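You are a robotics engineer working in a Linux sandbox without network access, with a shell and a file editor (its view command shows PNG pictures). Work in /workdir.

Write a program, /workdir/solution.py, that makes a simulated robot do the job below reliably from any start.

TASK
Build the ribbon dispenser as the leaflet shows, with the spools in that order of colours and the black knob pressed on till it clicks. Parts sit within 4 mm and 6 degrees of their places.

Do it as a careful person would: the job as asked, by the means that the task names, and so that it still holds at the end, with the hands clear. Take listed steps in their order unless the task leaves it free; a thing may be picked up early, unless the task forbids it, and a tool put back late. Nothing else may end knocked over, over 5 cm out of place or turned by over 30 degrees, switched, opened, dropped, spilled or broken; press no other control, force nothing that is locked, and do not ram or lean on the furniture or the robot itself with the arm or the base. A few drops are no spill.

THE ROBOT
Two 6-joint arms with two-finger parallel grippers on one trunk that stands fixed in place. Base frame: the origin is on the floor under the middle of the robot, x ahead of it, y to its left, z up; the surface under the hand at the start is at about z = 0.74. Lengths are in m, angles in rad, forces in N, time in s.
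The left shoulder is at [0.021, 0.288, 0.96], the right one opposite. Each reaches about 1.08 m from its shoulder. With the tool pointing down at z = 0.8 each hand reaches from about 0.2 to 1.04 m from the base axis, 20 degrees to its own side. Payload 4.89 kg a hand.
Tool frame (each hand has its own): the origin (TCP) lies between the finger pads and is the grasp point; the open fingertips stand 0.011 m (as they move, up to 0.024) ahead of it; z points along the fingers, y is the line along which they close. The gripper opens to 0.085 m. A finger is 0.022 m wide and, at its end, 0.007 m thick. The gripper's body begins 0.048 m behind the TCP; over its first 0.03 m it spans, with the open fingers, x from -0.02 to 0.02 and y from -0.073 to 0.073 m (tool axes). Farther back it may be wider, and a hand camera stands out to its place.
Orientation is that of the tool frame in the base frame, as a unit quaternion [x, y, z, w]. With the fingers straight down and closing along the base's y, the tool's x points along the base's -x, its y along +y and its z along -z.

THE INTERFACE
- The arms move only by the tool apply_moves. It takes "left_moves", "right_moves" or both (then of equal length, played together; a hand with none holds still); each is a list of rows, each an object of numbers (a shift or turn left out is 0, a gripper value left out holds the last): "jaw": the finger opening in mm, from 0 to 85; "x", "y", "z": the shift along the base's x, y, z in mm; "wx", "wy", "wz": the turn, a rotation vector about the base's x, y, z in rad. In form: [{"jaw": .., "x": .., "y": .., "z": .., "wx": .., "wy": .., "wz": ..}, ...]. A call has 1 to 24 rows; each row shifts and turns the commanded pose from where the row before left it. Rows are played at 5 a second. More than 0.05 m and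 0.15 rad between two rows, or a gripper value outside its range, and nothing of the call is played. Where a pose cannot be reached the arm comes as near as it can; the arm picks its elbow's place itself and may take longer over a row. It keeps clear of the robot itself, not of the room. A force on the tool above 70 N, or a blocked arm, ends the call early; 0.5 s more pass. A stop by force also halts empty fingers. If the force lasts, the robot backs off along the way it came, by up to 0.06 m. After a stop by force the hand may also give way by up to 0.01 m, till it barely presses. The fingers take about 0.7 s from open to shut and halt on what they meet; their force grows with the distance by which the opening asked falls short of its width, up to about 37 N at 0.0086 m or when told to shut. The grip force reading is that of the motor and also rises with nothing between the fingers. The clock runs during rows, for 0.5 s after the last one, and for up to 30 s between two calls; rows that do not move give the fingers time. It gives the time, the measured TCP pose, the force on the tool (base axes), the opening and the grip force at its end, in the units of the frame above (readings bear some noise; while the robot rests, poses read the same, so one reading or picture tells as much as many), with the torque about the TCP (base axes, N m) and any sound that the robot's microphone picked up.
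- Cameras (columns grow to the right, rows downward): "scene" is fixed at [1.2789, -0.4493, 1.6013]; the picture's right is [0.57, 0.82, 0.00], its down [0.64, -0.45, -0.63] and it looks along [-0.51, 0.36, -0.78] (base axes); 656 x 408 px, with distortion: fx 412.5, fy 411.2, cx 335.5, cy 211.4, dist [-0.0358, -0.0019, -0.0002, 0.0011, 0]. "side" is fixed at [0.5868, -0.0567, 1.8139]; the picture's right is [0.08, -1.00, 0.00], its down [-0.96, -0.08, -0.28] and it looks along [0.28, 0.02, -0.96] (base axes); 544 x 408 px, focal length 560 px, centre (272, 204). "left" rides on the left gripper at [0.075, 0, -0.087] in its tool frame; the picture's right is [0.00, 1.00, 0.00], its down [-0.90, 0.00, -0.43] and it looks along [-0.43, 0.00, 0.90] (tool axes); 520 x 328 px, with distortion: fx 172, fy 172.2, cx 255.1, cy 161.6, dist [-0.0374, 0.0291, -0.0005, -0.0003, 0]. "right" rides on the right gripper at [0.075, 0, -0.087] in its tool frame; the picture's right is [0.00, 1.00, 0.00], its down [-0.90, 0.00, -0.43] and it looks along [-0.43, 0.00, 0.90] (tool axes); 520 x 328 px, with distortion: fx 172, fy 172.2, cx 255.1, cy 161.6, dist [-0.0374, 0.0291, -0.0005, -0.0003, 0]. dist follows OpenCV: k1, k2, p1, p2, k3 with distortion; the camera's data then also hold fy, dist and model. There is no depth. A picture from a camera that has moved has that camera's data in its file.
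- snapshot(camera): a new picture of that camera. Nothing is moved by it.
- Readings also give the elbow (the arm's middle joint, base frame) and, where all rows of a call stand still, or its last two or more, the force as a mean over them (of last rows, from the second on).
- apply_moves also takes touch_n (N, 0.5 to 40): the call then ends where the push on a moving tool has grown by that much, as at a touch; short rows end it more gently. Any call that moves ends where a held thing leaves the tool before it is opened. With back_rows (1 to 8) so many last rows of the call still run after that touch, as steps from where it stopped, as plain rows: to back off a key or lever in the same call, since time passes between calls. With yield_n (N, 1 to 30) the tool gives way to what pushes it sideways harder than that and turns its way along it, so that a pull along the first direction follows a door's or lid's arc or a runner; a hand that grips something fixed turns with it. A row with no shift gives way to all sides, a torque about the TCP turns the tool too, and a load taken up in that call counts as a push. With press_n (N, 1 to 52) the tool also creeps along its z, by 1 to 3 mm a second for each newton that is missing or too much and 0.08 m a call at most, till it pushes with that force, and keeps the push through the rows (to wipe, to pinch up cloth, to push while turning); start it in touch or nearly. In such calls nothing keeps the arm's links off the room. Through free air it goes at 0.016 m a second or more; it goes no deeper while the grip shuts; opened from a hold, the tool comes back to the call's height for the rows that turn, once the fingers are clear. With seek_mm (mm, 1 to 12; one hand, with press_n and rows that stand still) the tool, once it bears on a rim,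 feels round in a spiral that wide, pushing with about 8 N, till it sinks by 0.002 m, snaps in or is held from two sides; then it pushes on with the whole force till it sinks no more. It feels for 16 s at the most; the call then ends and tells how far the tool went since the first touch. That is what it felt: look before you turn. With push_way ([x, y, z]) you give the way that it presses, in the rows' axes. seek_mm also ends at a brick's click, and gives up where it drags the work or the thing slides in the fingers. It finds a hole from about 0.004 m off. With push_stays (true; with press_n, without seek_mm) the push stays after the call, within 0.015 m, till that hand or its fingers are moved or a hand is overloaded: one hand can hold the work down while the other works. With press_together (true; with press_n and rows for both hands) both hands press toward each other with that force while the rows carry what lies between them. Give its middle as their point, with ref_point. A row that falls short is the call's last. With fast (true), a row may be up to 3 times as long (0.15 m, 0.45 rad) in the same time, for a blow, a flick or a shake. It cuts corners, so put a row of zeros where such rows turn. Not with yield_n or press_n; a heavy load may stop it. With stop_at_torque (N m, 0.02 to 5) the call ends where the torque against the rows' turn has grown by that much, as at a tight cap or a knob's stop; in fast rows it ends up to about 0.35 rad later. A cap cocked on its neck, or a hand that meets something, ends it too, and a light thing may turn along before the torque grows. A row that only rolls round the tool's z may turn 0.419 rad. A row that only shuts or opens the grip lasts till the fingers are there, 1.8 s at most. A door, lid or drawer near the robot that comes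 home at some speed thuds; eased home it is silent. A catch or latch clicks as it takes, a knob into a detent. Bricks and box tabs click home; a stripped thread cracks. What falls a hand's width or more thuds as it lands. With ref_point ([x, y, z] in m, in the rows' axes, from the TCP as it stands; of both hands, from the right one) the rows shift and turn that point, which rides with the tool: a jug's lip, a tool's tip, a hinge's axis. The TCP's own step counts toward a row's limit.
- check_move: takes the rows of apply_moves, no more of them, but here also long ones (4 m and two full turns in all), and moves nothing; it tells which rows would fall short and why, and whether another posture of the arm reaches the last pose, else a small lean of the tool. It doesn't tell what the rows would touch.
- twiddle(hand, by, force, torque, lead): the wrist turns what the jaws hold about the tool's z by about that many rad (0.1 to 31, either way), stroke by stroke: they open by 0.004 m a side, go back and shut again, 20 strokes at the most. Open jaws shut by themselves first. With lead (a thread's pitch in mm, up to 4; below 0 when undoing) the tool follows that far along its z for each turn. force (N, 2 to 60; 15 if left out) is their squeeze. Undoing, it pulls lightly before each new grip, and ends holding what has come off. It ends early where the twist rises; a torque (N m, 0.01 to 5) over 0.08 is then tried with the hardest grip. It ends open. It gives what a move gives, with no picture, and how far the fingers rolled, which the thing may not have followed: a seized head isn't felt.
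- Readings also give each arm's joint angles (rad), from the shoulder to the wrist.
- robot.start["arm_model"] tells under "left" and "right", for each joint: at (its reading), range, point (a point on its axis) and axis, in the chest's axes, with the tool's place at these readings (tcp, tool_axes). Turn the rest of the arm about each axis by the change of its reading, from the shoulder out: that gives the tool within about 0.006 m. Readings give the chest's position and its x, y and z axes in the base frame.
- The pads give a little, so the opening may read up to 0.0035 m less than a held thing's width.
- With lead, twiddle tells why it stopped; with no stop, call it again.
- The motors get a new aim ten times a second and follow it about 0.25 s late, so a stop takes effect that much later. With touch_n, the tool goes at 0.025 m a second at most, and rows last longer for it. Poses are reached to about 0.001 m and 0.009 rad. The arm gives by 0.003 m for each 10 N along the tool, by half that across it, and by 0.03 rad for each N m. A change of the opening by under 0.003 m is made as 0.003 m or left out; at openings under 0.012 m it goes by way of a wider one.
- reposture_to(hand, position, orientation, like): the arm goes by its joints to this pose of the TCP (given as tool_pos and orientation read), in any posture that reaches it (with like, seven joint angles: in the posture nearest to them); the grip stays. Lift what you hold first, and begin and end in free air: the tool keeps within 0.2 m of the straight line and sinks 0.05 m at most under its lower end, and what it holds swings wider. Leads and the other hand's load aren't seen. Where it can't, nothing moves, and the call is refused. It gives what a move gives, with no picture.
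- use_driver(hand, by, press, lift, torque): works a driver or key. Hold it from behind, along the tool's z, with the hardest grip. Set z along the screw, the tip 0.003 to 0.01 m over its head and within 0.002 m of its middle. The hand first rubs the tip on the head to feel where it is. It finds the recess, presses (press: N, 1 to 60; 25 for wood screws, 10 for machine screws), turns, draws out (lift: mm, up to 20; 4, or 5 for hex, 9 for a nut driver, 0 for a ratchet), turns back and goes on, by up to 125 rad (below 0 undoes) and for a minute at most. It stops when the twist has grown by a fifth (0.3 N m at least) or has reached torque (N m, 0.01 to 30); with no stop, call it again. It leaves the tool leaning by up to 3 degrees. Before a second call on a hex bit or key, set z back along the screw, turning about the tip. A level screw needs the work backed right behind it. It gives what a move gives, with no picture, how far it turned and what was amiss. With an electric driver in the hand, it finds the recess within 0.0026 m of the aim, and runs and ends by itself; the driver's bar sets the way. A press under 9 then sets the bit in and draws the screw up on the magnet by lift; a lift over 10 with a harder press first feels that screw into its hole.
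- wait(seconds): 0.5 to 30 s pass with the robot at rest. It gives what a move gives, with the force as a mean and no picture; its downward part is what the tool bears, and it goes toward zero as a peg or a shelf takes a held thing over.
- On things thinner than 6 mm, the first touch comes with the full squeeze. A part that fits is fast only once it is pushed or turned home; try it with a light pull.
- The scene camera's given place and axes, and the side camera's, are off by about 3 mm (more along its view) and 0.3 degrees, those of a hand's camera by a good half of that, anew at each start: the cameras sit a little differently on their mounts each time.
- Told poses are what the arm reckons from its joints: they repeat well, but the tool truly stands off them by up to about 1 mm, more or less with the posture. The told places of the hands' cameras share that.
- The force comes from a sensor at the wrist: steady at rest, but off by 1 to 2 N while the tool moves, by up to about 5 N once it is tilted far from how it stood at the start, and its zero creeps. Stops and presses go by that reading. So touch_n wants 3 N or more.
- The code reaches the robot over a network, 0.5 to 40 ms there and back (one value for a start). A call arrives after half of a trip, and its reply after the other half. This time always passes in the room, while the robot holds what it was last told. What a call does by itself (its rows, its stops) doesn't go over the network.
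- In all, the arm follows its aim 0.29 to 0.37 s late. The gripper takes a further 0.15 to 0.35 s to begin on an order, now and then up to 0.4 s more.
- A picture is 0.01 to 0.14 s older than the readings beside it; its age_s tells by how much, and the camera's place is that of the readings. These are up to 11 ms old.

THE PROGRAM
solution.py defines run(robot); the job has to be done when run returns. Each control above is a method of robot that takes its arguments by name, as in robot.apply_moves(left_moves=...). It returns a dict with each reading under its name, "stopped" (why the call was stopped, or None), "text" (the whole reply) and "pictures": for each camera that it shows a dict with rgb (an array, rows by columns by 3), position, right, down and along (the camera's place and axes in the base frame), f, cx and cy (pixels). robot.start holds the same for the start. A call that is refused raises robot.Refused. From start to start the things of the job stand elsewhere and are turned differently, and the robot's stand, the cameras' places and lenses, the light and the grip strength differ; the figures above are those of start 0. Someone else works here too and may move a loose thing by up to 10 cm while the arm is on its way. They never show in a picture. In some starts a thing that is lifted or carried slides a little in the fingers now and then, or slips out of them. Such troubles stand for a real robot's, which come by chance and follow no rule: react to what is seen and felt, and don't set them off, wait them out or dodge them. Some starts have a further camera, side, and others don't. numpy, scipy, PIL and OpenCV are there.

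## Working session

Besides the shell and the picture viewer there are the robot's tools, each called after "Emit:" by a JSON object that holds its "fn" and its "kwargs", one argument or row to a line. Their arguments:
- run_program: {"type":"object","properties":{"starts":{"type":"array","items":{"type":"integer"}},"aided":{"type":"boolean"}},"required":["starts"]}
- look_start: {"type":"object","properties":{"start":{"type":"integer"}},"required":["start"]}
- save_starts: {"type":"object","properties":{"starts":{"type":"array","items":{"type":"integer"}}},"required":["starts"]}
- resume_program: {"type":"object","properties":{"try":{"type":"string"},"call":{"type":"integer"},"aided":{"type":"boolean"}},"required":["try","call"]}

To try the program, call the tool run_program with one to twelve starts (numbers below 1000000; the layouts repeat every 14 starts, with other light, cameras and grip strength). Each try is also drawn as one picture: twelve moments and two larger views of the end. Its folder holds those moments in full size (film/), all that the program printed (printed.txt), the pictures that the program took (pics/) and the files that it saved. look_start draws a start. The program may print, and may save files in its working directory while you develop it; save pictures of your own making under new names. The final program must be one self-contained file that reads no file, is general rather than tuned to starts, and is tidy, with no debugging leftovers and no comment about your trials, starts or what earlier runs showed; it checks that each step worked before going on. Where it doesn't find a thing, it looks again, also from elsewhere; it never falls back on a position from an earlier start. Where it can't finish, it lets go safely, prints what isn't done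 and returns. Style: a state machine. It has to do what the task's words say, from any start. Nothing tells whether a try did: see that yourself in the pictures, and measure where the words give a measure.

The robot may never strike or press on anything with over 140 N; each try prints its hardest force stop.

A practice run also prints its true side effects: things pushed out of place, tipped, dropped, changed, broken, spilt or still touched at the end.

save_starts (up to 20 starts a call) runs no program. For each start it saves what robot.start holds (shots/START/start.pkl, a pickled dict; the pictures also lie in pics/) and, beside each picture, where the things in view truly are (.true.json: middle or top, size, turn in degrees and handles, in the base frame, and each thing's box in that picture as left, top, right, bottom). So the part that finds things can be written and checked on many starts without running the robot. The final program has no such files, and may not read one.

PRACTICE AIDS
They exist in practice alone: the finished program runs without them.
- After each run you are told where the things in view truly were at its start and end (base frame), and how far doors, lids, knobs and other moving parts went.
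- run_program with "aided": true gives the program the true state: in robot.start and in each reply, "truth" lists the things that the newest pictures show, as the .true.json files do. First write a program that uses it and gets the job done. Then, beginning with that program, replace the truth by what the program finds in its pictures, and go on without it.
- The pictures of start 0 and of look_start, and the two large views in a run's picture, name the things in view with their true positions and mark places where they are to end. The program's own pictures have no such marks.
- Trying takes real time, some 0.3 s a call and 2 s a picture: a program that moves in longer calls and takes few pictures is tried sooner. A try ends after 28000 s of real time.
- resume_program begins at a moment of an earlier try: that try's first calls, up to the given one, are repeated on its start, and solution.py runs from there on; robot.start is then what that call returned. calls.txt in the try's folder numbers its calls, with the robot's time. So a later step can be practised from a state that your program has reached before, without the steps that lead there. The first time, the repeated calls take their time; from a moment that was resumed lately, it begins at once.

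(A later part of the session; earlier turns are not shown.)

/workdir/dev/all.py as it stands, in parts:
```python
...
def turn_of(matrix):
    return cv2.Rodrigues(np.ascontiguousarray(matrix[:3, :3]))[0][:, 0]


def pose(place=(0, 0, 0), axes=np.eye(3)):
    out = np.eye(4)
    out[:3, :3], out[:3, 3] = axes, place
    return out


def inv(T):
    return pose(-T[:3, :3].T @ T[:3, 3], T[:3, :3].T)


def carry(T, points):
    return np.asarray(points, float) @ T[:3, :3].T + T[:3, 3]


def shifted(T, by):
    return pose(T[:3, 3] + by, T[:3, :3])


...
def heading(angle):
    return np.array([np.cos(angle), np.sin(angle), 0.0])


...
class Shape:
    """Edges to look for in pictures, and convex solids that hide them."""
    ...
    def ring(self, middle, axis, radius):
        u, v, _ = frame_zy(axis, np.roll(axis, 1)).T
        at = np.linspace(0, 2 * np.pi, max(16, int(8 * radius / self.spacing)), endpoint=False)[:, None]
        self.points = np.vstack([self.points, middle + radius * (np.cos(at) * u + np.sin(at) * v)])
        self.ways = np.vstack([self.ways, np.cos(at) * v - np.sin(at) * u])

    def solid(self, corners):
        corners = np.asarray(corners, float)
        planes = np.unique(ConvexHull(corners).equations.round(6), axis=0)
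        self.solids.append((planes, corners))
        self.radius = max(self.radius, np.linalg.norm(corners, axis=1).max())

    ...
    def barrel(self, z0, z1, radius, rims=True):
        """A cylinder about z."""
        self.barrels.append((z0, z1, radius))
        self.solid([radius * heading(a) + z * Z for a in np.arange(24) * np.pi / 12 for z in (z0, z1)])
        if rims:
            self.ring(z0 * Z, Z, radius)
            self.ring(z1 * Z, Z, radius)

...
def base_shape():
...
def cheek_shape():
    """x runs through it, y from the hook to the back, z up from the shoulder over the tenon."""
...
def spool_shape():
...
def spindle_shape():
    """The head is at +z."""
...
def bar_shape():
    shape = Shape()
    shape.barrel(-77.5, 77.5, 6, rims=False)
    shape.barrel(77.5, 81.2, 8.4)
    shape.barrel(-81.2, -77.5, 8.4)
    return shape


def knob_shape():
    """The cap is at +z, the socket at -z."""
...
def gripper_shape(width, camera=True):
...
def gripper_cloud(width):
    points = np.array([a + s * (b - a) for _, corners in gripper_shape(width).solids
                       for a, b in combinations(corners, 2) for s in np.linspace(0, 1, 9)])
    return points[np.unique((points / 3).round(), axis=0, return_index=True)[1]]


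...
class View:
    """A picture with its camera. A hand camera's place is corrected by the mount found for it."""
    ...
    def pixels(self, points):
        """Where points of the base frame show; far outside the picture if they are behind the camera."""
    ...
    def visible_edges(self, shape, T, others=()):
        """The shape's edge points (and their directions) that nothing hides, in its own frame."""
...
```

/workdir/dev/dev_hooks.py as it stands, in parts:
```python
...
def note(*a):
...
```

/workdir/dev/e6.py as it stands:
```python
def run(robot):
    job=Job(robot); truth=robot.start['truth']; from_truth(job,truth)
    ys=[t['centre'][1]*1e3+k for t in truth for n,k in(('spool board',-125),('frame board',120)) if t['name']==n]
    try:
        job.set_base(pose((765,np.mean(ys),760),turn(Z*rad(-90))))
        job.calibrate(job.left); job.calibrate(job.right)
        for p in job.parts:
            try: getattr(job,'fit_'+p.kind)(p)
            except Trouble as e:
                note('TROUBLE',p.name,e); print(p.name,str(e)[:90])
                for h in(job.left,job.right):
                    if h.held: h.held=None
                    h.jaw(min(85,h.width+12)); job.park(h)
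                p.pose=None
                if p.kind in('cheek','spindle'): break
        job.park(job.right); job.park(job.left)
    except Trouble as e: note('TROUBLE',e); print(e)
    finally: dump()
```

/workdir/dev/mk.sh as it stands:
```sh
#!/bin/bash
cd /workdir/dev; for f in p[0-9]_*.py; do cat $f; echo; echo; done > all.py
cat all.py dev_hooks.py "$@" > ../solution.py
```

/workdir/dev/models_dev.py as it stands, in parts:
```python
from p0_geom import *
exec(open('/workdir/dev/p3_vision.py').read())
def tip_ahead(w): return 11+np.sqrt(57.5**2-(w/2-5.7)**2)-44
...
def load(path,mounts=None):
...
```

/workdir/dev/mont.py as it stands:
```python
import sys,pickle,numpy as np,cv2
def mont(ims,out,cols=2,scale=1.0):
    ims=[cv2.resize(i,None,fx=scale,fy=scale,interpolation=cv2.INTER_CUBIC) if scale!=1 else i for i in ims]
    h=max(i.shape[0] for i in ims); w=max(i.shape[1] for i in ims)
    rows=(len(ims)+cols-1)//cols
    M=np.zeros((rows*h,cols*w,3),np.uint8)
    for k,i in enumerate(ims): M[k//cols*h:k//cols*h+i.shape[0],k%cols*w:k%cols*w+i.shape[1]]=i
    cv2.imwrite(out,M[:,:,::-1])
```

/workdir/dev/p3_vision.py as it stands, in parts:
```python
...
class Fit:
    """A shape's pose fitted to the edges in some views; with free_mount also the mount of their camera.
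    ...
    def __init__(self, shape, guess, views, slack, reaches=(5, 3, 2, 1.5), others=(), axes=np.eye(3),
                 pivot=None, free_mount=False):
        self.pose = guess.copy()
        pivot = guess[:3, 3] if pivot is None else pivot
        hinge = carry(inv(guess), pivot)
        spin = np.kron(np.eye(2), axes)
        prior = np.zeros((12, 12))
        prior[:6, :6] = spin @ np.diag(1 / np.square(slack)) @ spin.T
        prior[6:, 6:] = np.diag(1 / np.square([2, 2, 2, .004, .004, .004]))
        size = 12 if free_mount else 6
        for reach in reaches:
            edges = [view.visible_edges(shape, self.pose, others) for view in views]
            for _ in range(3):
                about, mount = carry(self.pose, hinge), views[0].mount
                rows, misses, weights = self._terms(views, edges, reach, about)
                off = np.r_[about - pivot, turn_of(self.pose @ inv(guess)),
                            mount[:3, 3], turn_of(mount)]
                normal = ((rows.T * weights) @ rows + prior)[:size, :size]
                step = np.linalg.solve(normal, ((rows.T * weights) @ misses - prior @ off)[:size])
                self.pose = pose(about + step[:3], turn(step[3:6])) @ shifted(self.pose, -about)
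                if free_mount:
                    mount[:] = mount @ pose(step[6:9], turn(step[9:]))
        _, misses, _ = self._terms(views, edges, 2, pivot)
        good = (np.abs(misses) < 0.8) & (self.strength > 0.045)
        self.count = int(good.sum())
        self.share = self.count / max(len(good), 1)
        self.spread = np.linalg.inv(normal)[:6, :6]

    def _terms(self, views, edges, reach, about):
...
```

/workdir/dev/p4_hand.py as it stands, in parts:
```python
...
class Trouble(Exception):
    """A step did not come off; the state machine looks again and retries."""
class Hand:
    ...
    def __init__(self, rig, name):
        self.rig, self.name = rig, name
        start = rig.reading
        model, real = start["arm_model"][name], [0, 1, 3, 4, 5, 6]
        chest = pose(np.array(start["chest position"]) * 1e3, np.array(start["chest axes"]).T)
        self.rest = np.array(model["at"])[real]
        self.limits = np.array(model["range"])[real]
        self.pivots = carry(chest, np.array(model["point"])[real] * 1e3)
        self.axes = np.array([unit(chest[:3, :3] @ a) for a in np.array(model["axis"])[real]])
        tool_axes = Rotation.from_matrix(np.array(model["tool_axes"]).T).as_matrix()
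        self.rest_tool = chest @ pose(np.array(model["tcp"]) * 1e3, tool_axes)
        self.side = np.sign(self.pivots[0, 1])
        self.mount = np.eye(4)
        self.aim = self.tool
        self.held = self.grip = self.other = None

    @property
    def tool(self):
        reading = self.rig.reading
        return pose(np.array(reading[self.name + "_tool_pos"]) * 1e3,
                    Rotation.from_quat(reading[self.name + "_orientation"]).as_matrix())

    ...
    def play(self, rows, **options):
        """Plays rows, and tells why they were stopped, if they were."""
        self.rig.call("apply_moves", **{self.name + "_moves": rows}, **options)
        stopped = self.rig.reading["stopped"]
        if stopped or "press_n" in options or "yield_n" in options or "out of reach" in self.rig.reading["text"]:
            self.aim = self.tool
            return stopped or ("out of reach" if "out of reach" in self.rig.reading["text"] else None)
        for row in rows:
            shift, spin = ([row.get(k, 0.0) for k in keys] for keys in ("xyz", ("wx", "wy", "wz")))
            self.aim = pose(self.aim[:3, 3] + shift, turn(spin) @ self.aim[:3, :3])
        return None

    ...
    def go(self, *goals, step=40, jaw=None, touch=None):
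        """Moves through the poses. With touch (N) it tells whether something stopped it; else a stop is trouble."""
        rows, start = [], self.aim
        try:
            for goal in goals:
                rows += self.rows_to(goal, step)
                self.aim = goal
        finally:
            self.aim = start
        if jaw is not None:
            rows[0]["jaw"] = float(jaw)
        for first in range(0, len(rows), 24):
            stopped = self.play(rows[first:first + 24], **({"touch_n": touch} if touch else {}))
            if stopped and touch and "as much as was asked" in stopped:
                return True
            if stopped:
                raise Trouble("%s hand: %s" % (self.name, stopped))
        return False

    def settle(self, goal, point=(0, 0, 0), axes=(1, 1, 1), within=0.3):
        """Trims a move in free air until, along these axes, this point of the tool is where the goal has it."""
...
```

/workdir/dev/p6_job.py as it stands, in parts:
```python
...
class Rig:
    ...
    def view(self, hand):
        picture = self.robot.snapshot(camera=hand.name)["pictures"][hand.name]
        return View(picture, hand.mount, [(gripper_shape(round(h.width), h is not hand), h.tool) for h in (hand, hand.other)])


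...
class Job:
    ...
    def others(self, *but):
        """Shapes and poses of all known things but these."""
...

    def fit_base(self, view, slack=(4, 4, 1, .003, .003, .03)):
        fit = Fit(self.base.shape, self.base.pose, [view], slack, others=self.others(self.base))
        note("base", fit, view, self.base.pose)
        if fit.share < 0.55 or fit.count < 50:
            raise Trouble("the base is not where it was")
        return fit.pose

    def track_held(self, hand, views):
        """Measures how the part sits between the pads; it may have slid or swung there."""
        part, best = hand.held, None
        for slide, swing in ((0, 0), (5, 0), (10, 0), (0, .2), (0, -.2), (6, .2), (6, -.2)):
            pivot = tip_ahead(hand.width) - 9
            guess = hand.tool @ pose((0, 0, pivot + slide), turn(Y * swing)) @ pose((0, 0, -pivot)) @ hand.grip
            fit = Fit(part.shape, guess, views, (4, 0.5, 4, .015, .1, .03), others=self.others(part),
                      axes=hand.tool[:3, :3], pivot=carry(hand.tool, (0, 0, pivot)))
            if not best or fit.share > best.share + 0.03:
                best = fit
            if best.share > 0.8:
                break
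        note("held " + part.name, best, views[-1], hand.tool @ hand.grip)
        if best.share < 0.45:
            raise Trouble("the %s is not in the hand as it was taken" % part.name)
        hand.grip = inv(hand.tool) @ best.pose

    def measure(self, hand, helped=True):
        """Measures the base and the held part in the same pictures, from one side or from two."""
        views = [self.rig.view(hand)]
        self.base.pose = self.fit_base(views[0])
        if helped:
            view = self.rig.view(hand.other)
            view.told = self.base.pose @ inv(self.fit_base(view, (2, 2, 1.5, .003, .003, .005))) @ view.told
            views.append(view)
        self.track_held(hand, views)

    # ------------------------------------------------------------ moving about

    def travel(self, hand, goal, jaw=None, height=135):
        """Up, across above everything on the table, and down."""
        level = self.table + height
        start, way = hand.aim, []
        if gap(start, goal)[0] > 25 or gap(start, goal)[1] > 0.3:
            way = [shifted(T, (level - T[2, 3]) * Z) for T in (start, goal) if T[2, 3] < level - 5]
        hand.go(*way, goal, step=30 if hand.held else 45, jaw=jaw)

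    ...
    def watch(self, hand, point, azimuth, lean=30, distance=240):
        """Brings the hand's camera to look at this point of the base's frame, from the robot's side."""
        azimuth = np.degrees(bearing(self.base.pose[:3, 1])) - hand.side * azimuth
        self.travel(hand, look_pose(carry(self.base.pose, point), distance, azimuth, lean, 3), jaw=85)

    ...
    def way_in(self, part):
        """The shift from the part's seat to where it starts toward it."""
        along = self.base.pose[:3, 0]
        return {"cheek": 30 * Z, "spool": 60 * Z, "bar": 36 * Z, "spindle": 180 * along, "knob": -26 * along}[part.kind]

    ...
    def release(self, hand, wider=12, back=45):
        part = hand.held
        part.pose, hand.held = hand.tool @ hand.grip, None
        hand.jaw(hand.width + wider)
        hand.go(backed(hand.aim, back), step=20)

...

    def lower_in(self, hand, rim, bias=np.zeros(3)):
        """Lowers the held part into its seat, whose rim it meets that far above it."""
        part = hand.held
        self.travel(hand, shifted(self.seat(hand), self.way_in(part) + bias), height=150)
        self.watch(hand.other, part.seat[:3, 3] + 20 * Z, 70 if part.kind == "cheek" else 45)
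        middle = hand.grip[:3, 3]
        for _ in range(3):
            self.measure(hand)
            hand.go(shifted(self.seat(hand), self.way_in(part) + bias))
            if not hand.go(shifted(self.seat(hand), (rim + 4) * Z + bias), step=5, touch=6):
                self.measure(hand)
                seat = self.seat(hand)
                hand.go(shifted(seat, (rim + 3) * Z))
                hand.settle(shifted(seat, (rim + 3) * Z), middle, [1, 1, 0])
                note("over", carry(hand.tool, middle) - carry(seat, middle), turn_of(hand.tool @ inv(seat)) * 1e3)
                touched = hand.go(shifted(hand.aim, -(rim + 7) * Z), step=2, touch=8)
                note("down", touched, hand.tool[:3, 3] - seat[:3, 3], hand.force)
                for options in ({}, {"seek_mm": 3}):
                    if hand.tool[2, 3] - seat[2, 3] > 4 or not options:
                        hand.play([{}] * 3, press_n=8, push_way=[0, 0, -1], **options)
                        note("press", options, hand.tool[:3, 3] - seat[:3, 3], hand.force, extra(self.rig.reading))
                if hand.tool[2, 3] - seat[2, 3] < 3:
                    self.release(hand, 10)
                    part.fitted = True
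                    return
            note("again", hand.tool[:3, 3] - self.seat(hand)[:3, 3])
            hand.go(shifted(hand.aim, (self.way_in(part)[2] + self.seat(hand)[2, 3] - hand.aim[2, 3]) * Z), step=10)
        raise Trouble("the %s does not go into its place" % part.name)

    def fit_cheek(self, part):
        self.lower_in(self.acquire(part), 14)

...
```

```bash
cd /workdir/dev && python3 - <<'E'
import pickle,numpy as np,cv2
from mont import mont
ims=[]
for k in(1,3):
    L=pickle.load(open('../runs/007_start%d/log.pkl'%k,'rb'))
    ims+=[l['pic']['rgb'] for l in L[-2:]]
ims+=[cv2.resize(cv2.imread(f)[:,:,::-1],(520,328)) for f in ('../runs/007_start2/film/'+sorted(__import__('os').listdir('../runs/007_start2/film'))[-1],'../runs/007_start1/film/'+sorted(__import__('os').listdir('../runs/007_start1/film'))[-1])]
mont(ims,'../v/a.png',2,1.2)
E
```

```text
(no output)
```

View /workdir/v/a.png

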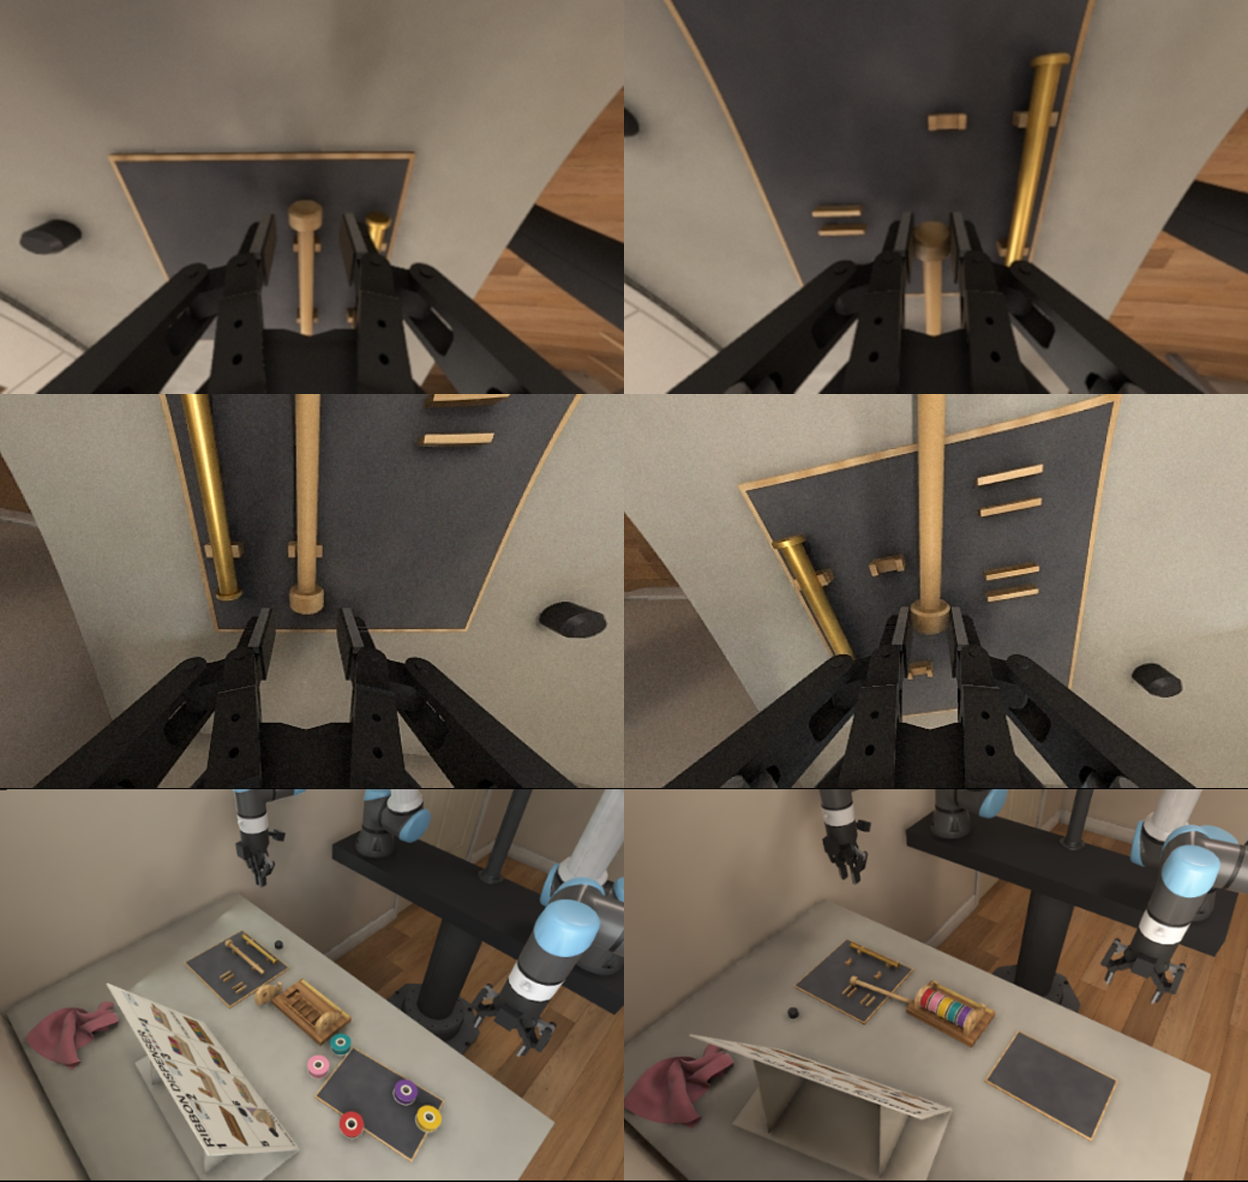

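```bash
cd /workdir/dev && python3 - <<'E'
s=open('p6_job.py').read()
a=s.index('    def fit_base('); b=s.index('    def track_held(')
s=s[:a]+'''    def fit_base(self, view, slack):
        """The base's pose by this view, or None if too little of it is in sight."""
        fit = Fit(self.base.shape, self.base.pose, [view], slack, others=self.others(self.base))
        note("base", fit, view, self.base.pose)
        if fit.tried < 150:
            return None
        if fit.share < 0.55:
            raise Trouble("the base is not where it was")
        return fit.pose

'''+s[b:]
a=s.index('    def measure('); b=s.index('    # ------------------------------------------------------------ moving about')
s=s[:a]+'''    def measure(self, hand):
        """Measures the base and the held part in the same pictures, one from each hand."""
        own, helper = self.rig.view(hand), self.rig.view(hand.other)
        loose, tight = (4, 4, 1, .003, .003, .03), (2, 2, 1.5, .003, .003, .005)
        seen = self.fit_base(own, loose)
        if seen is None:
            seen = self.fit_base(helper, loose)
            if seen is None:
                raise Trouble("the base is out of sight")
            self.base.pose = seen
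        else:
            self.base.pose = seen
            again = self.fit_base(helper, tight)
            if again is not None:
                helper.told = seen @ inv(again) @ helper.told
        self.track_held(hand, [own, helper])

'''+s[b:]
a=s.index('    def lower_in('); b=s.index('    def fit_cheek(')
s=s[:a]+'''    def push_home(self, hand, seat, way, forces):
        """Advances to the seat, feeling for the opening if it meets a rim, and tells whether it got there."""
        def short():
            return (seat[:3, 3] - hand.tool[:3, 3]) @ way
        for force in forces:
            before = short()
            hand.go(shifted(hand.aim, (before + 2 + 0.35 * force) * way), step=3, touch=force)
            note("push", force, "%.1f" % short(), hand.tool[:3, 3] - seat[:3, 3], hand.force)
            if short() > 3 and before - short() < 1.5:
                hand.play([{}] * 3, press_n=force, push_way=list(way), seek_mm=3)
                note("seek", "%.1f" % short(), hand.tool[:3, 3] - seat[:3, 3], hand.force)
            if short() < 3:
                return True
        return False

    def lower_in(self, hand, rim, bias=np.zeros(3)):
        """Lowers the held part into its seat, whose rim it meets that far above it."""
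        part = hand.held
        self.travel(hand, shifted(self.seat(hand), self.way_in(part) + bias), height=150)
        self.watch(hand.other, part.seat[:3, 3] + 20 * Z, 70 if part.kind == "cheek" else 45)
        for _ in range(3):
            self.measure(hand)
            above = shifted(self.seat(hand), self.way_in(part) + bias)
            hand.go(above)
            hand.settle(above, hand.grip[:3, 3], within=0.7)
            if not hand.go(shifted(hand.aim, (rim + 4) * Z - self.way_in(part)), step=5, touch=6):
                self.measure(hand)
                seat = self.seat(hand)
                hand.go(shifted(seat, (rim + 4) * Z))
                hand.settle(shifted(seat, (rim + 4) * Z), hand.grip[:3, 3], (1, 1, 0.25))
                note("over", (hand.tool @ hand.grip - seat @ hand.grip)[:3, 3], turn_of(hand.tool @ inv(seat)) * 1e3)
                if self.push_home(hand, seat, -Z, (8, 10, 12)):
                    self.release(hand, 10)
                    part.fitted = True
                    return
            note("again", hand.tool[:3, 3] - self.seat(hand)[:3, 3])
            hand.go(shifted(hand.aim, (above[2, 3] - hand.aim[2, 3]) * Z), step=10)
        raise Trouble("the %s does not go into its place" % part.name)

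'''+s[b:]
open('p6_job.py','w').write(s)
s=open('p3_vision.py').read()
s=s.replace("        self.count = int(good.sum())\n        self.share = self.count / max(len(good), 1)\n        self.spread = np.linalg.inv(normal)[:6, :6]\n","        self.count, self.tried = int(good.sum()), len(good)\n        self.share = self.count / max(self.tried, 1)\n")
open('p3_vision.py','w').write(s)
s=open('p4_hand.py').read()
s=s.replace('''                raise Trouble("%s hand: %s" % (self.name, stopped))
        return False''','''                raise Trouble("%s hand: %s" % (self.name, stopped))
        if self.pressed and np.linalg.norm(self.force) < 3:
            self.aim, self.pressed = self.tool, False
        return False''')
s=s.replace('''        if stopped or "press_n" in options or "yield_n" in options or "out of reach" in self.rig.reading["text"]:
            self.aim = self.tool
            return stopped or ("out of reach" if "out of reach" in self.rig.reading["text"] else None)''','''        stopped = stopped or ("out of reach" if "out of reach" in self.rig.reading["text"] else None)
        if stopped or "press_n" in options:
            self.aim, self.pressed = self.tool, not stopped
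            return stopped''')
s=s.replace("        self.held = self.grip = self.other = None\n","        self.pressed = False      # after a press the aim lies somewhat off the tool, till it moves freely again\n        self.held = self.grip = self.other = None\n")
open('p4_hand.py','w').write(s)
s=open('e6.py').read()
s=s.replace("    try:\n        job.set_base","    if len(ys)==1: ys.append(ys[0]+320)\n    try:\n        job.set_base")
open('e6.py','w').write(s)
E
./mk.sh e6.py
```

```text
(no output)
```

Emit:
{"fn": "run_program", "kwargs": {
  "starts": [5,6,7,8],
  "aided": true
}}

```text
start 5: the program ran to its end; ended at 738 s after 461 calls; force stops 0; side effects: none; picture: runs/008_start5/film.png
truly, at the start (base frame, m): dispenser base middle [0.838, 0.03, 0.755], turned -107.0 degrees; purple satin spool middle [0.804, 0.399, 0.757], turned -67.0 degrees; teal satin spool middle [0.894, 0.219, 0.757], turned -90.0 degrees; yellow satin spool middle [0.901, 0.379, 0.757], turned 8.0 degrees; pink satin spool middle [0.777, 0.187, 0.757], turned 3.0 degrees; red satin spool middle [0.983, 0.296, 0.751], turned -11.0 degrees; beech cheek middle [0.884, -0.177, 0.777], turned -91.0 degrees; beech cheek middle [0.883, -0.237, 0.777], turned -91.0 degrees; spindle middle [0.802, -0.255, 0.76], turned -1.0 degrees; brass guide bar middle [0.748, -0.254, 0.76], turned 179.0 degrees; end knob middle [1.025, -0.294, 0.75], turned -156.0 degrees; frame board middle [0.833, -0.261, 0.749], turned -91.0 degrees
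truly, at the end (base frame, m): dispenser base middle [0.762, -0.001, 0.755], turned -93.0 degrees; purple satin spool middle [0.782, 0.049, 0.785], turned 177.0 degrees; teal satin spool middle [0.78, 0.023, 0.785], turned -3.0 degrees; yellow satin spool middle [0.778, -0.003, 0.785], turned 176.0 degrees; pink satin spool middle [0.777, -0.028, 0.785], turned -3.0 degrees; red satin spool middle [0.775, -0.054, 0.785], turned -3.0 degrees; beech cheek middle [0.767, 0.069, 0.777], turned -93.0 degrees; beech cheek middle [0.759, -0.071, 0.777], turned -93.0 degrees; spindle middle [0.779, -0.003, 0.785], turned -3.0 degrees; brass guide bar middle [0.734, 0.012, 0.784], turned -35.0 degrees; end knob middle [0.784, 0.084, 0.785], turned -3.0 degrees; frame board middle [0.833, -0.26, 0.749], turned -91.0 degrees; spool board middle [0.852, 0.303, 0.743], turned -90.0 degrees
guide bar the guide bar does not go into its place

start 6: the program ran to its end; ended at 310 s after 226 calls; force stops 0; side effects: none; picture: runs/008_start6/film.png
truly, at the start (base frame, m): dispenser base middle [0.887, -0.028, 0.755], turned -30.0 degrees; purple satin spool middle [0.815, 0.358, 0.757], turned -118.0 degrees; teal satin spool middle [0.896, 0.151, 0.754], turned -92.0 degrees; yellow satin spool middle [0.899, 0.379, 0.757], turned -87.0 degrees; pink satin spool middle [0.8, 0.145, 0.754], turned 27.0 degrees; red satin spool middle [0.952, 0.299, 0.755], turned 167.0 degrees; beech cheek middle [0.913, -0.189, 0.777], turned -87.0 degrees; beech cheek middle [0.916, -0.249, 0.777], turned -87.0 degrees; spindle middle [0.836, -0.273, 0.76], turned 3.0 degrees; brass guide bar middle [0.782, -0.275, 0.76], turned -177.0 degrees; end knob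 middle [0.72, -0.26, 0.75], turned 65.0 degrees; frame board middle [0.867, -0.276, 0.749], turned -87.0 degrees
truly, at the end (base frame, m): dispenser base middle [0.765, 0.004, 0.755], turned -90.0 degrees; purple satin spool middle [0.782, 0.057, 0.786], turned 0.0 degrees; teal satin spool middle [0.783, 0.03, 0.786], turned -180.0 degrees; yellow satin spool middle [0.823, 0.382, 0.757], turned -88.0 degrees; pink satin spool middle [0.783, -0.022, 0.786], turned 180.0 degrees; red satin spool middle [0.952, 0.3, 0.755], turned 166.0 degrees; beech cheek middle [0.767, 0.074, 0.777], turned -90.0 degrees; beech cheek middle [0.767, -0.067, 0.777], turned -90.0 degrees; spindle middle [0.836, -0.273, 0.76], turned 3.0 degrees; brass guide bar middle [0.782, -0.275, 0.76], turned -177.0 degrees; end knob middle [0.72, -0.26, 0.75], turned 65.0 degrees; spool board middle [0.861, 0.294, 0.743], turned -87.0 degrees; yellow t-shirt middle [1.204, 0.423, 0.762], its own corners (two of the hem, then the upper outer ends) [[1.153, 0.4, 0.743], [1.208, 0.429, 0.742], [1.236, 0.361, 0.741], [1.16, 0.538, 0.741]], the middle of its top edge [1.249, 0.458, 0.742], 22% lying open; frame board middle [0.867, -0.276, 0.749], turned -87.0 degrees; leaflet middle [1.136, 0.037, 0.873], turned -86.0 degrees
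yellow spool the fingers did not close on the yellow spool
red spool left hand: out of reach
left hand: out of reach

start 7: the program ran to its end; ended at 436 s after 303 calls; force stops 0; side effects: none; picture: runs/008_start7/film.png
truly, at the start (base frame, m): dispenser base middle [0.86, -0.017, 0.755], turned -180.0 degrees; purple satin spool middle [0.798, 0.339, 0.757], turned -127.0 degrees; teal satin spool middle [0.911, 0.21, 0.757], turned 75.0 degrees; yellow satin spool middle [0.877, 0.367, 0.757], turned -102.0 degrees; pink satin spool middle [0.78, 0.225, 0.757], turned -163.0 degrees; red satin spool middle [0.985, 0.272, 0.751], turned 178.0 degrees; beech cheek middle [0.907, -0.182, 0.777], turned -90.0 degrees; beech cheek middle [0.907, -0.242, 0.777], turned -90.0 degrees; spindle middle [0.826, -0.262, 0.76], turned 0.0 degrees; brass guide bar middle [0.772, -0.262, 0.76], turned -180.0 degrees; end knob middle [0.977, -0.322, 0.753], turned -160.0 degrees; frame board middle [0.857, -0.267, 0.749], turned -90.0 degrees
truly, at the end (base frame, m): dispenser base middle [0.766, 0.015, 0.755], turned -90.0 degrees; purple satin spool middle [0.784, 0.067, 0.785], turned -1.0 degrees; teal satin spool middle [0.782, 0.041, 0.786], turned -1.0 degrees; yellow satin spool middle [0.782, 0.015, 0.786], turned 0.0 degrees; pink satin spool middle [0.784, -0.012, 0.785], turned 179.0 degrees; red satin spool middle [0.782, -0.037, 0.786], turned -1.0 degrees; beech cheek middle [0.768, 0.084, 0.777], turned -91.0 degrees; beech cheek middle [0.766, -0.055, 0.777], turned -90.0 degrees; spindle middle [0.805, -0.172, 0.753], turned -1.0 degrees; brass guide bar middle [0.772, -0.262, 0.76], turned -180.0 degrees; end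 knob middle [0.977, -0.322, 0.753], turned -160.0 degrees; spool board middle [0.852, 0.303, 0.743], turned -90.0 degrees; frame board middle [0.857, -0.267, 0.749], turned -90.0 degrees
spindle the spindle sits badly in the hand

start 8: the program ran to its end; ended at 433 s after 314 calls; force stops 0; side effects: none; picture: runs/008_start8/film.png
truly, at the start (base frame, m): dispenser base middle [0.79, 0.012, 0.755], turned -41.0 degrees; purple satin spool middle [0.76, 0.345, 0.757], turned -90.0 degrees; teal satin spool middle [0.85, 0.168, 0.755], turned -139.0 degrees; yellow satin spool middle [0.775, 0.417, 0.757], turned 10.0 degrees; pink satin spool middle [0.759, 0.237, 0.757], turned -157.0 degrees; red satin spool middle [0.873, 0.282, 0.757], turned -86.0 degrees; beech cheek middle [0.85, -0.178, 0.777], turned -91.0 degrees; beech cheek middle [0.849, -0.238, 0.777], turned -91.0 degrees; spindle middle [0.768, -0.257, 0.76], turned -1.0 degrees; brass guide bar middle [0.714, -0.256, 0.76], turned 179.0 degrees; end knob middle [0.893, -0.358, 0.756], turned 138.0 degrees; frame board middle [0.799, -0.262, 0.749], turned -91.0 degrees
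truly, at the end (base frame, m): dispenser base middle [0.764, 0.016, 0.755], turned -89.0 degrees; purple satin spool middle [0.78, 0.068, 0.786], turned 1.0 degrees; teal satin spool middle [0.78, 0.042, 0.786], turned 1.0 degrees; yellow satin spool middle [0.782, 0.016, 0.786], turned -179.0 degrees; pink satin spool middle [0.781, -0.01, 0.786], turned -179.0 degrees; red satin spool middle [0.783, -0.036, 0.786], turned -180.0 degrees; beech cheek middle [0.764, 0.086, 0.777], turned -89.0 degrees; beech cheek middle [0.767, -0.054, 0.777], turned -89.0 degrees; spindle middle [0.783, -0.17, 0.754], turned 18.0 degrees; brass guide bar middle [0.714, -0.255, 0.76], turned 179.0 degrees; end knob middle [0.894, -0.357, 0.756], turned 139.0 degrees; spool board middle [0.802, 0.303, 0.743], turned -90.0 degrees; frame board middle [0.799, -0.261, 0.749], turned -91.0 degrees
spindle the spindle sits badly in the hand
```

```bash
cd /workdir; for k in 5 6 7 8; do echo "== $k"; grep -v settle runs/008_start$k/notes.txt | sed -n '/closed spindle/,$p' | grep -v "base share" | sed 's/  */ /g' | cut -c1-230; done
```

```text
== 5
432 closed spindle 23.2 [-0.6 0.3 -0.8] [ 0.6 -0. 0.1] lean 2
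439 held spindle share 0.67 n 226 at [ 778.5 -165.5 786.1] v68 d [-0.7 -1. 0.6] [-2.2 0. 0.4]
444 held spindle share 0.66 n 215 at [ 782.9 -157. 786.4] v70 d [ 0.1 0.8 -0.5] [ 0.2 -0. -0.1]
448 start [0.1 0.2 0. ] [-2.2 -0.2 -2.2]
456 in False [-1.3 2.4 0.5] [ 0.6 -1.7 -0.4]
456 held spindle share 0.78 n 42 at [781.8 17.1 784.7] v72 d [ 1.9 -0.2 -1.5] [-0.9 0. -1.2]
456 after [-1.9 18.1 25.3]
466 knob share 0.81 n 134 at [1030.4 -293.9 744.4] v73 d [ 5.4 0.1 -5.6] [ 0.5 -2.2 -0. ]
468 knob share 0.77 n 127 at [1032.1 -294. 743. ] v74 d [ 1.7 -0.1 -1.4] [-0.3 -1. 0. ]
470 knob share 0.62 n 200 at [1029.6 -293.9 746.3] v75 d [-2.5 0.1 3.3] [-0.1 -0.8 0. ]
477 closed knob 24.9 [-0.4 1. -1.4] [-0.1 -0.1 -0.7] lean 29
494 knob share 0.88 n 144 at [873. 11.2 745. ] v76 d [ 1.1 -5.4 -1.7] [ 0.1 0.5 -0. ]
496 knob share 0.77 n 222 at [871.6 11.7 747. ] v77 d [-1.4 0.4 2. ] [0.1 0.1 0. ]
503 closed knob 24.9 [0.2 0.3 1.8] [ 0.1 0.8 -0.3] lean 24
512 held knob share 0.62 n 136 at [776.9 133.9 787.1] v79 d [-0.1 3.4 1. ] [ 3.5 -0.1 -0.2]
519 held knob share 0.65 n 140 at [779.8 122. 785.4] v81 d [-0.2 -0. -0.2] [-0.6 -0.2 -0.1]
534 closed spindle 23.2 [-0.5 -0.2 -1.1] [-0.3 -1. 0. ] lean 0
537 press 6 True [-0.7 1.1 0.2] [ 3.2 -3. -0.9] [-1. -0.8 -0.9] ["stopped in row 13 (left hand): the force on the tool changed by as much as was asked; the commanded pose now lies on the row's line, as far along as the tool got"]
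539 press 15 True [-0.2 -3.4 0.5] [ 3.4 -2. -0.9] [-0.5 -1.1 -0.9] ["stopped in row 8 (left hand): the force on the tool changed by as much as was asked; the commanded pose now lies on the row's line, as far along as the tool got"
539 ! ['heard: snap']
542 press 25 False [ 0. -10.7 0.6] [ 2.5 15. -0.3] [ -0.9 -16.2 -0.7] ['heard: snap']
544 press 38 False [ -0.1 -22.9 0.9] [ 2.5 21.6 0.5] [ -0.5 -21.5 -1.3] []
561 guide bar share 0.55 n 150 at [ 748.2 -252.9 759.8] v82 d [ 0.2 1.1 -0.2] [ 0.4 -0.4 0. ]
563 guide bar share 0.64 n 342 at [ 748.1 -253. 760.2] v83 d [-0.1 -0.1 0.4] [-0.1 -0. 0.1]
570 closed guide bar 11.6 [-0.3 0. -0.6] [0.1 0. 0.9] lean 1
578 held guide bar share 0.71 n 231 at [732.8 7.2 808.7] v85 d [ 0.8 -0.1 -2.9] [-1.7 0.1 -0.7]
584 held guide bar share 0.68 n 214 at [733.7 19. 795.4] v87 d [-0.2 0.1 0.3] [2.3 0.1 0.9]
591 over [-0.3 -0.5 19.5] [ 4. -3. -0.9]
593 push 8 19.5 [-0.4 -0.6 19.5] [-0.4 0.6 -1.9]
593 ! ["right hand out of reach, approached as far as the arm can: row 1, 2, 3 (row 1: the arm would meet the robot's body; short by 0.0 m and 0.0 rad)"]
606 seek 19.5 [-0.4 -0.6 19.5] [-0.2 0.5 -2.1]
608 push 10 19.5 [-0.4 -0.6 19.5] [-0.6 0.6 -2.2]
608 ! ["right hand out of reach, approached as far as the arm can: row 1, 2, 3 (row 1: the arm would meet the robot's body; short by 0.0 m and 0.0 rad)"]
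621 seek 19.5 [-0.4 -0.6 19.5] [ 0.1 0.4 -2.1]
623 push 12 19.5 [-0.4 -0.6 19.5] [-0.4 0.8 -2.1]
623 ! ["right hand out of reach, approached as far as the arm can: row 1, 2, 3 (row 1: the arm would meet the robot's body; short by 0.0 m and 0.0 rad)"]
636 seek 19.5 [-0.4 -0.6 19.5] [-0.2 0.6 -2. ]
636 again [-0.4 -0.6 19.5]
637 held guide bar share 0.76 n 250 at [735.1 16.8 811.5] v89 d [ 0.5 0.1 -1. ] [-2.3 -0.1 -0.9]
641 held guide bar share 0.69 n 226 at [734.2 14.8 797.1] v91 d [-0.3 -0. 1.8] [ 2.1 -0.1 0.7]
646 over [-0.3 -0. 20.2] [-2.8 -2.8 7.3]
648 push 8 13.9 [-0. -0.3 13.9] [-0.3 0.3 -2. ]
650 push 10 13.9 [-0. -0.3 13.9] [-0.3 0.4 -2.1]
650 ! ["right hand out of reach, approached as far as the arm can: row 1, 2, 3 (row 1: the arm would meet the robot's body; short by 0.0 m and 0.0 rad)"]
663 seek 13.9 [-0. -0.3 13.9] [-0.2 0. -2. ]
665 push 12 13.9 [-0. -0.3 13.9] [-0.1 0.3 -1.9]
665 ! ["right hand out of reach, approached as far as the arm can: row 1, 2, 3 (row 1: the arm would meet the robot's body; short by 0.0 m and 0.0 rad)"]
677 seek 13.9 [-0. -0.3 13.9] [-0.2 0.3 -1.9]
677 again [-0. -0.3 13.9]
679 held guide bar share 0.69 n 218 at [734.3 15.8 811.4] v93 d [-0.2 -0.4 -1. ] [0.2 0.1 0.2]
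682 held guide bar share 0.68 n 219 at [734.4 16. 798.4] v95 d [0.2 0.4 0.5] [-1. -0.1 -0.4]
689 over [-0.4 -0.1 20.7] [-1.5 4.4 -6.9]
691 push 8 5.6 [ 1. -0. 5.6] [2.3 1.1 0.2]
692 push 10 5.4 [0.9 0.2 5.4] [1.3 0.5 0.9]
692 ! ["right hand out of reach, approached as far as the arm can: row 3 (row 3: the arm would meet the robot's body; short by 0.0 m and 0.0 rad)", 'the right tool went since the first touch: [0.0007, -0.0001, -0.0004]']
710 seek 4.8 [ 1.4 -0. 4.8] [0. 4.8 6.7]
711 push 12 4.7 [ 1.8 -0.8 4.7] [1.7 2.7 0.6]
711 ! ["right hand out of reach, approached as far as the arm can: row 3 (row 3: the arm would meet the robot's body; short by 0.0 m and 0.0 rad)", 'the right tool went since the first touch: [-0.0011, -0.0012, -0.0003]']
728 seek 4.6 [ 0.3 -2.4 4.6] [ 4.8 -1.8 6.3]
728 again [ 0.3 -2.4 4.6]
730 TROUBLE guide bar the guide bar does not go into its place
== 6
== 7
419 closed spindle 23.8 [0.4 1.1 0.2] [-0.1 -0.5 0.5] lean 2
427 held spindle share 0.74 n 281 at [ 780.1 -167.7 784.6] v70 d [-1. -2.5 -2. ] [-2.9 0. 0.6]
427 TROUBLE spindle the spindle sits badly in the hand
== 8
418 closed spindle 23.6 [ 0.1 -0.2 0.6] [-0.3 -0.5 -0.3] lean 2
425 held spindle share 0.83 n 300 at [ 782.4 -164.4 786.8] v69 d [-1.7 -1.2 0.7] [-2. -0. 1.1]
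425 TROUBLE spindle the spindle sits badly in the hand
```

```bash
cd /workdir/dev && grep -v settle ../runs/008_start6/notes.txt | tail -8 | cut -c1-220; cat > lv.py <<'E'
"""load a run's log as views of the current code"""
import pickle,sys
exec(open('/workdir/dev/all.py').read())
from mont import mont
np.set_printoptions(precision=1,suppress=True,linewidth=200)
def load(run):
    L=pickle.load(open('/workdir/runs/%s/log.pkl'%run,'rb')); V=[]
    for l in L:
        r=l['read']; bl=[]
        for h in('left','right'):
            T=pose(np.array(r[h+'_tool_pos'])*1e3,Rotation.from_quat(r[h+'_orientation']).as_matrix())
            bl.append((gripper_shape(round(r[h+'_grip_width']*1e3),h!=l['cam']),T))
            if h==l['cam']: tool=T
        v=View(l['pic'],l.get('mount'),bl); v.tool=tool; v.log=l; V.append(v)
    return V
def draw(v,items,size=(420,320),pad=14,gain=1.5,dots=True):
    pts=[v.pixels(carry(T,v.visible_edges(s,T)[0])) for s,T in items]; a=np.vstack(pts)
    if not len(a): return cv2.resize(v.rgb,size)
    x0,y0=np.maximum(a.min(0)-pad,0).astype(int); x1,y1=(a.max(0)+pad).astype(int)
    im=(255*np.clip(v.rgb[y0:y1,x0:x1]/255.,0,1)**(1/gain)).astype(np.uint8)
    zoom=min(size[0]/im.shape[1],size[1]/im.shape[0])
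    im=cv2.resize(im,None,fx=zoom,fy=zoom,interpolation=cv2.INTER_CUBIC)
    if dots:
      for p in a: cv2.circle(im,tuple(np.round(((p-[x0,y0]+.5)*zoom-.5)*16).astype(int)),12,(0,255,255),-1,cv2.LINE_AA,4)
    return im
SH=dict(knob=knob_shape(),bar=bar_shape(),spindle=spindle_shape(),cheek=cheek_shape(),spool=spool_shape(),base=base_shape())
def fits(v):
    return [(s,T) for n,T,cam in v.log.get('fits',[]) for k,s in SH.items() if k in n]
E
python3 - <<'E'
exec(open('/workdir/dev/lv.py').read())
V=load('008_start5')
ims=[draw(V[i],fits(V[i])[-1:],gain=2.2) for i in (75,77,79)]
T=fits(V[79])[-1]; ims+=[draw(V[78],[T],gain=2.2),draw(V[79],[T],gain=2.2,dots=False),draw(V[77],fits(V[77]),gain=2.2,dots=False)]
ims+=[draw(V[i],fits(V[i])[-1:]) for i in (83,85,70)]
mont(ims,'../v/a.png',3)
E
```

```text
294 over [-0.1 -0.2 15.6] [ 2.7  1.4 -1.9]
296 push 8 0.6 [-0.3 -0.2  0.6] [ 0.3 -0.8  1. ]
304 red spool share 0.51 n 117 at [952.1 299.  754.5] v52 d [ 0.1 -0.  -0.5] [-3.8  1.8 -0.1]
306 red spool share 0.90 n 440 at [952.7 299.3 754.3] v53 d [ 0.5  0.3 -0.3] [ 3.2  8.5 -1. ]
306    ! ['left hand out of reach, approached as far as the arm can: row 2 (row 2: joint 3 at its end (1 is at the shoulder); short by 0.004 m and 0.07 rad)']
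308 TROUBLE red spool left hand: out of reach
309    ! ['left hand out of reach, approached as far as the arm can: row 1 (row 1: joint 3 at its end (1 is at the shoulder); short by 0.01 m and 0.0 rad)']
310 TROUBLE left hand: out of reach
```

View /workdir/v/a.png

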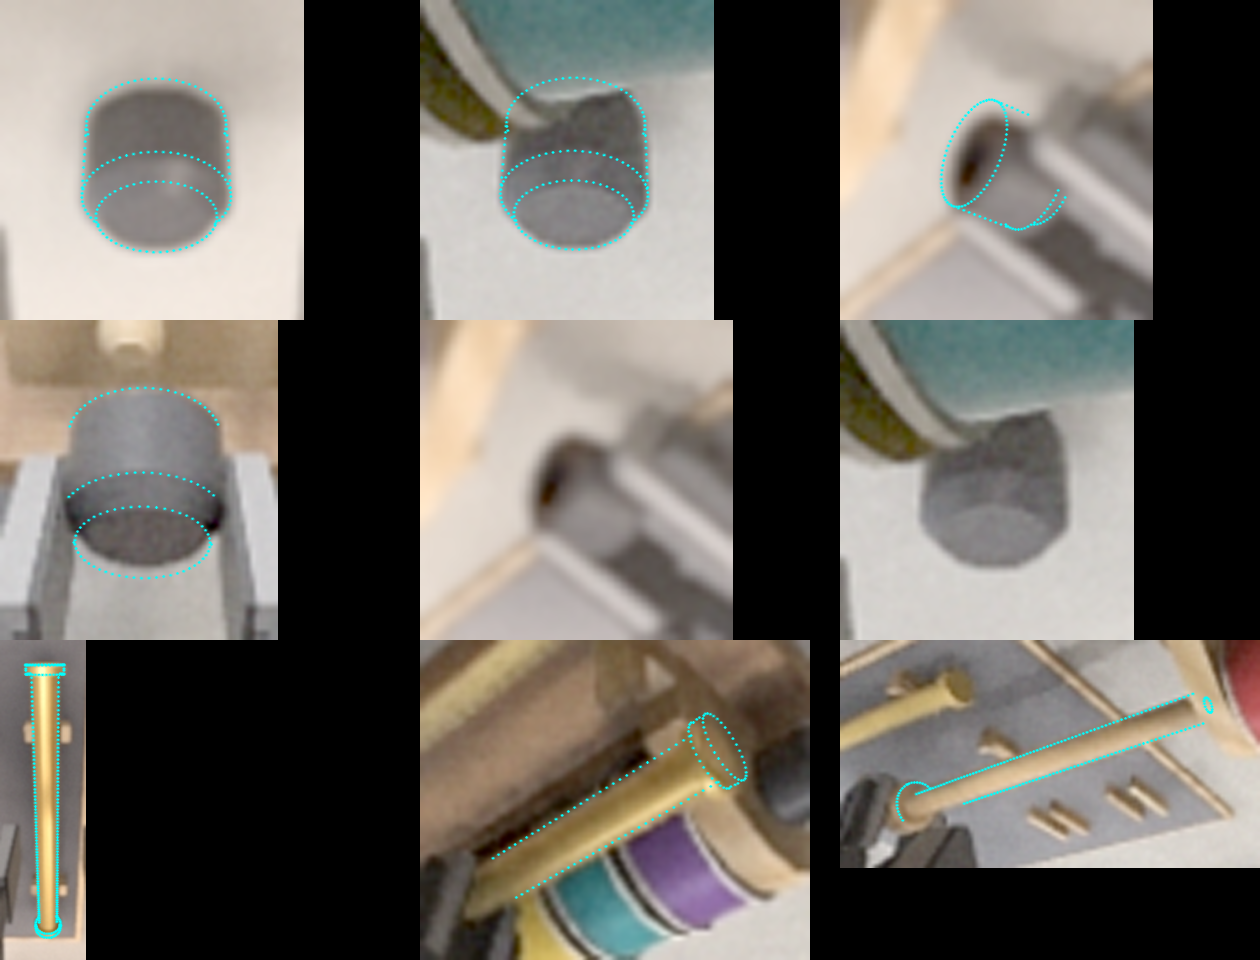

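```bash
cd /workdir/dev && python3 - <<'E'
exec(open('/workdir/dev/lv.py').read())
V=load('008_start5')
def dist(v):
    (s1,T1),(s2,T2)=v.blockers
    from scipy.spatial import cKDTree
    w=[round(v.log['read'][h+'_grip_width']*1e3) for h in('left','right')]
    a=carry(T1,gripper_cloud(w[0])); b=carry(T2,gripper_cloud(w[1]))
    d,i=cKDTree(a).query(b); j=d.argmin()
    return round(d.min(),1),carry(inv(T1),a[i[j]]),carry(inv(T2),b[j]),round(np.linalg.norm(T1[:3,3]-T2[:3,3]))
for i in (15,17,21,23,27,29,31,63,65,72,79,81,85,87,91): print(i,V[i].log['cam'],[f[0] for f in V[i].log.get('fits',[])][-1:],dist(V[i]))
def knob(g):
    s=Shape(1.5); s.barrel(-10+g['c'],g['zt'],g['r']); s.ring(10*Z,Z,g['rc']); s.ring(-10*Z,Z,g['rs'])
    s.solid([r*heading(a)+z*Z for a in np.arange(12)*np.pi/6 for r,z in((g['r'],g['zt']),(g['rc'],10))])
    s.solid([r*heading(a)+z*Z for a in np.arange(12)*np.pi/6 for r,z in((g['r'],-10+g['c']),(g['rs'],-10))])
    return s
ims=[]
for g in (dict(r=12.5,zt=6,rc=10,c=.2,rs=12.4),dict(r=12.5,zt=6.5,rc=9.5,c=2,rs=11),dict(r=12.3,zt=7,rc=9.5,c=3,rs=10)):
    s=knob(g)
    for vs,p in(([V[73],V[74],V[75]],(1025,-294,750)),([V[76]],(873,11,750))):
        f=Fit(s,pose(p),vs,(6,6,.01,.001,.001,.001)); f2=Fit(s,pose(p),vs,(6,6,6,.001,.001,.001))
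        print(g,f.pose[:3,3],round(f.share,2),f2.pose[:3,3],round(f2.share,2)); ims.append(draw(vs[-1],[(s,f.pose)],gain=2.2,size=(300,300),pad=8))
mont(ims,'../v/a.png',4)
E
```

```text
15 left ['held left cheek'] (np.float64(24.0), array([-20. ,  43.5, -27.8]), array([-10.5,  66. , -92. ]), 99)
17 left ['held left cheek'] (np.float64(24.8), array([-20. ,  43.5, -27.8]), array([-10.5,  66. , -92. ]), 106)
21 left ['held right cheek'] (np.float64(24.5), array([-20. ,  43.5, -27.8]), array([ -7.,  66., -92.]), 100)
23 left ['held right cheek'] (np.float64(25.5), array([-11.5,  42.5,  11.2]), array([-14. ,  55.5, -70.1]), 107)
27 left ['held purple spool'] (np.float64(27.8), array([11.5, 38. ,  1.8]), array([-11.5, -34. ,  17.1]), 75)
29 left ['held purple spool'] (np.float64(19.8), array([-11.5, -42.5,  11.2]), array([-14. ,  61. , -57.8]), 104)
31 left ['held purple spool'] (np.float64(18.6), array([-11.5, -44.5,  11.2]), array([-14.,  66., -92.]), 135)
63 right ['base'] (np.float64(2.3), array([-8.6, 51.5,  6.4]), array([  82.5,  -17. , -104.5]), 131)
65 right ['spindle'] (np.float64(621.9), array([-14. , -74.5, -46.8]), array([ -38.9,   36. , -143.1]), 748)
72 left ['held spindle'] (np.float64(14.5), array([-11.5, -42.5,  11.2]), array([-10.5,  66. , -92. ]), 130)
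79 right ['held knob'] (np.float64(112.3), array([ 20. ,  26.5, -17.9]), array([-11.5,  50.5,  11.2]), 166)
81 right ['held knob'] (np.float64(110.4), array([ 20. ,  26.5, -17.9]), array([-11.5,  50.5,  11.2]), 161)
85 left ['held guide bar'] (np.float64(5.7), array([-20. , -37.6, -41.4]), array([ -38.9,   36. , -143.1]), 112)
87 left ['held guide bar'] (np.float64(3.8), array([-20. , -38.2, -56.4]), array([ -39.5,   36. , -162.5]), 116)
91 left ['held guide bar'] (np.float64(2.7), array([-15. , -38.8, -34.1]), array([ -38.9,   36. , -143.1]), 118)
{'r': 12.5, 'zt': 6, 'rc': 10, 'c': 0.2, 'rs': 12.4} [1026.6 -293.9  750. ] 0.6 [1029.3 -293.9  746.7] 0.67
{'r': 12.5, 'zt': 6, 'rc': 10, 'c': 0.2, 'rs': 12.4} [869.5  12.4 750. ] 0.8 [872.9  11.3 745.1] 0.9
{'r': 12.5, 'zt': 6.5, 'rc': 9.5, 'c': 2, 'rs': 11} [1024.7 -293.9  750. ] 0.85 [1026.7 -293.9  748.1] 0.83
{'r': 12.5, 'zt': 6.5, 'rc': 9.5, 'c': 2, 'rs': 11} [868.3  12.8 750. ] 0.9 [870.1  12.2 747.7] 0.9
{'r': 12.3, 'zt': 7, 'rc': 9.5, 'c': 3, 'rs': 10} [1023.9 -293.9  750. ] 0.82 [1025.2 -293.9  748.7] 0.81
{'r': 12.3, 'zt': 7, 'rc': 9.5, 'c': 3, 'rs': 10} [867.7  13.  750. ] 0.79 [867.7  13.  750. ] 0.8
```

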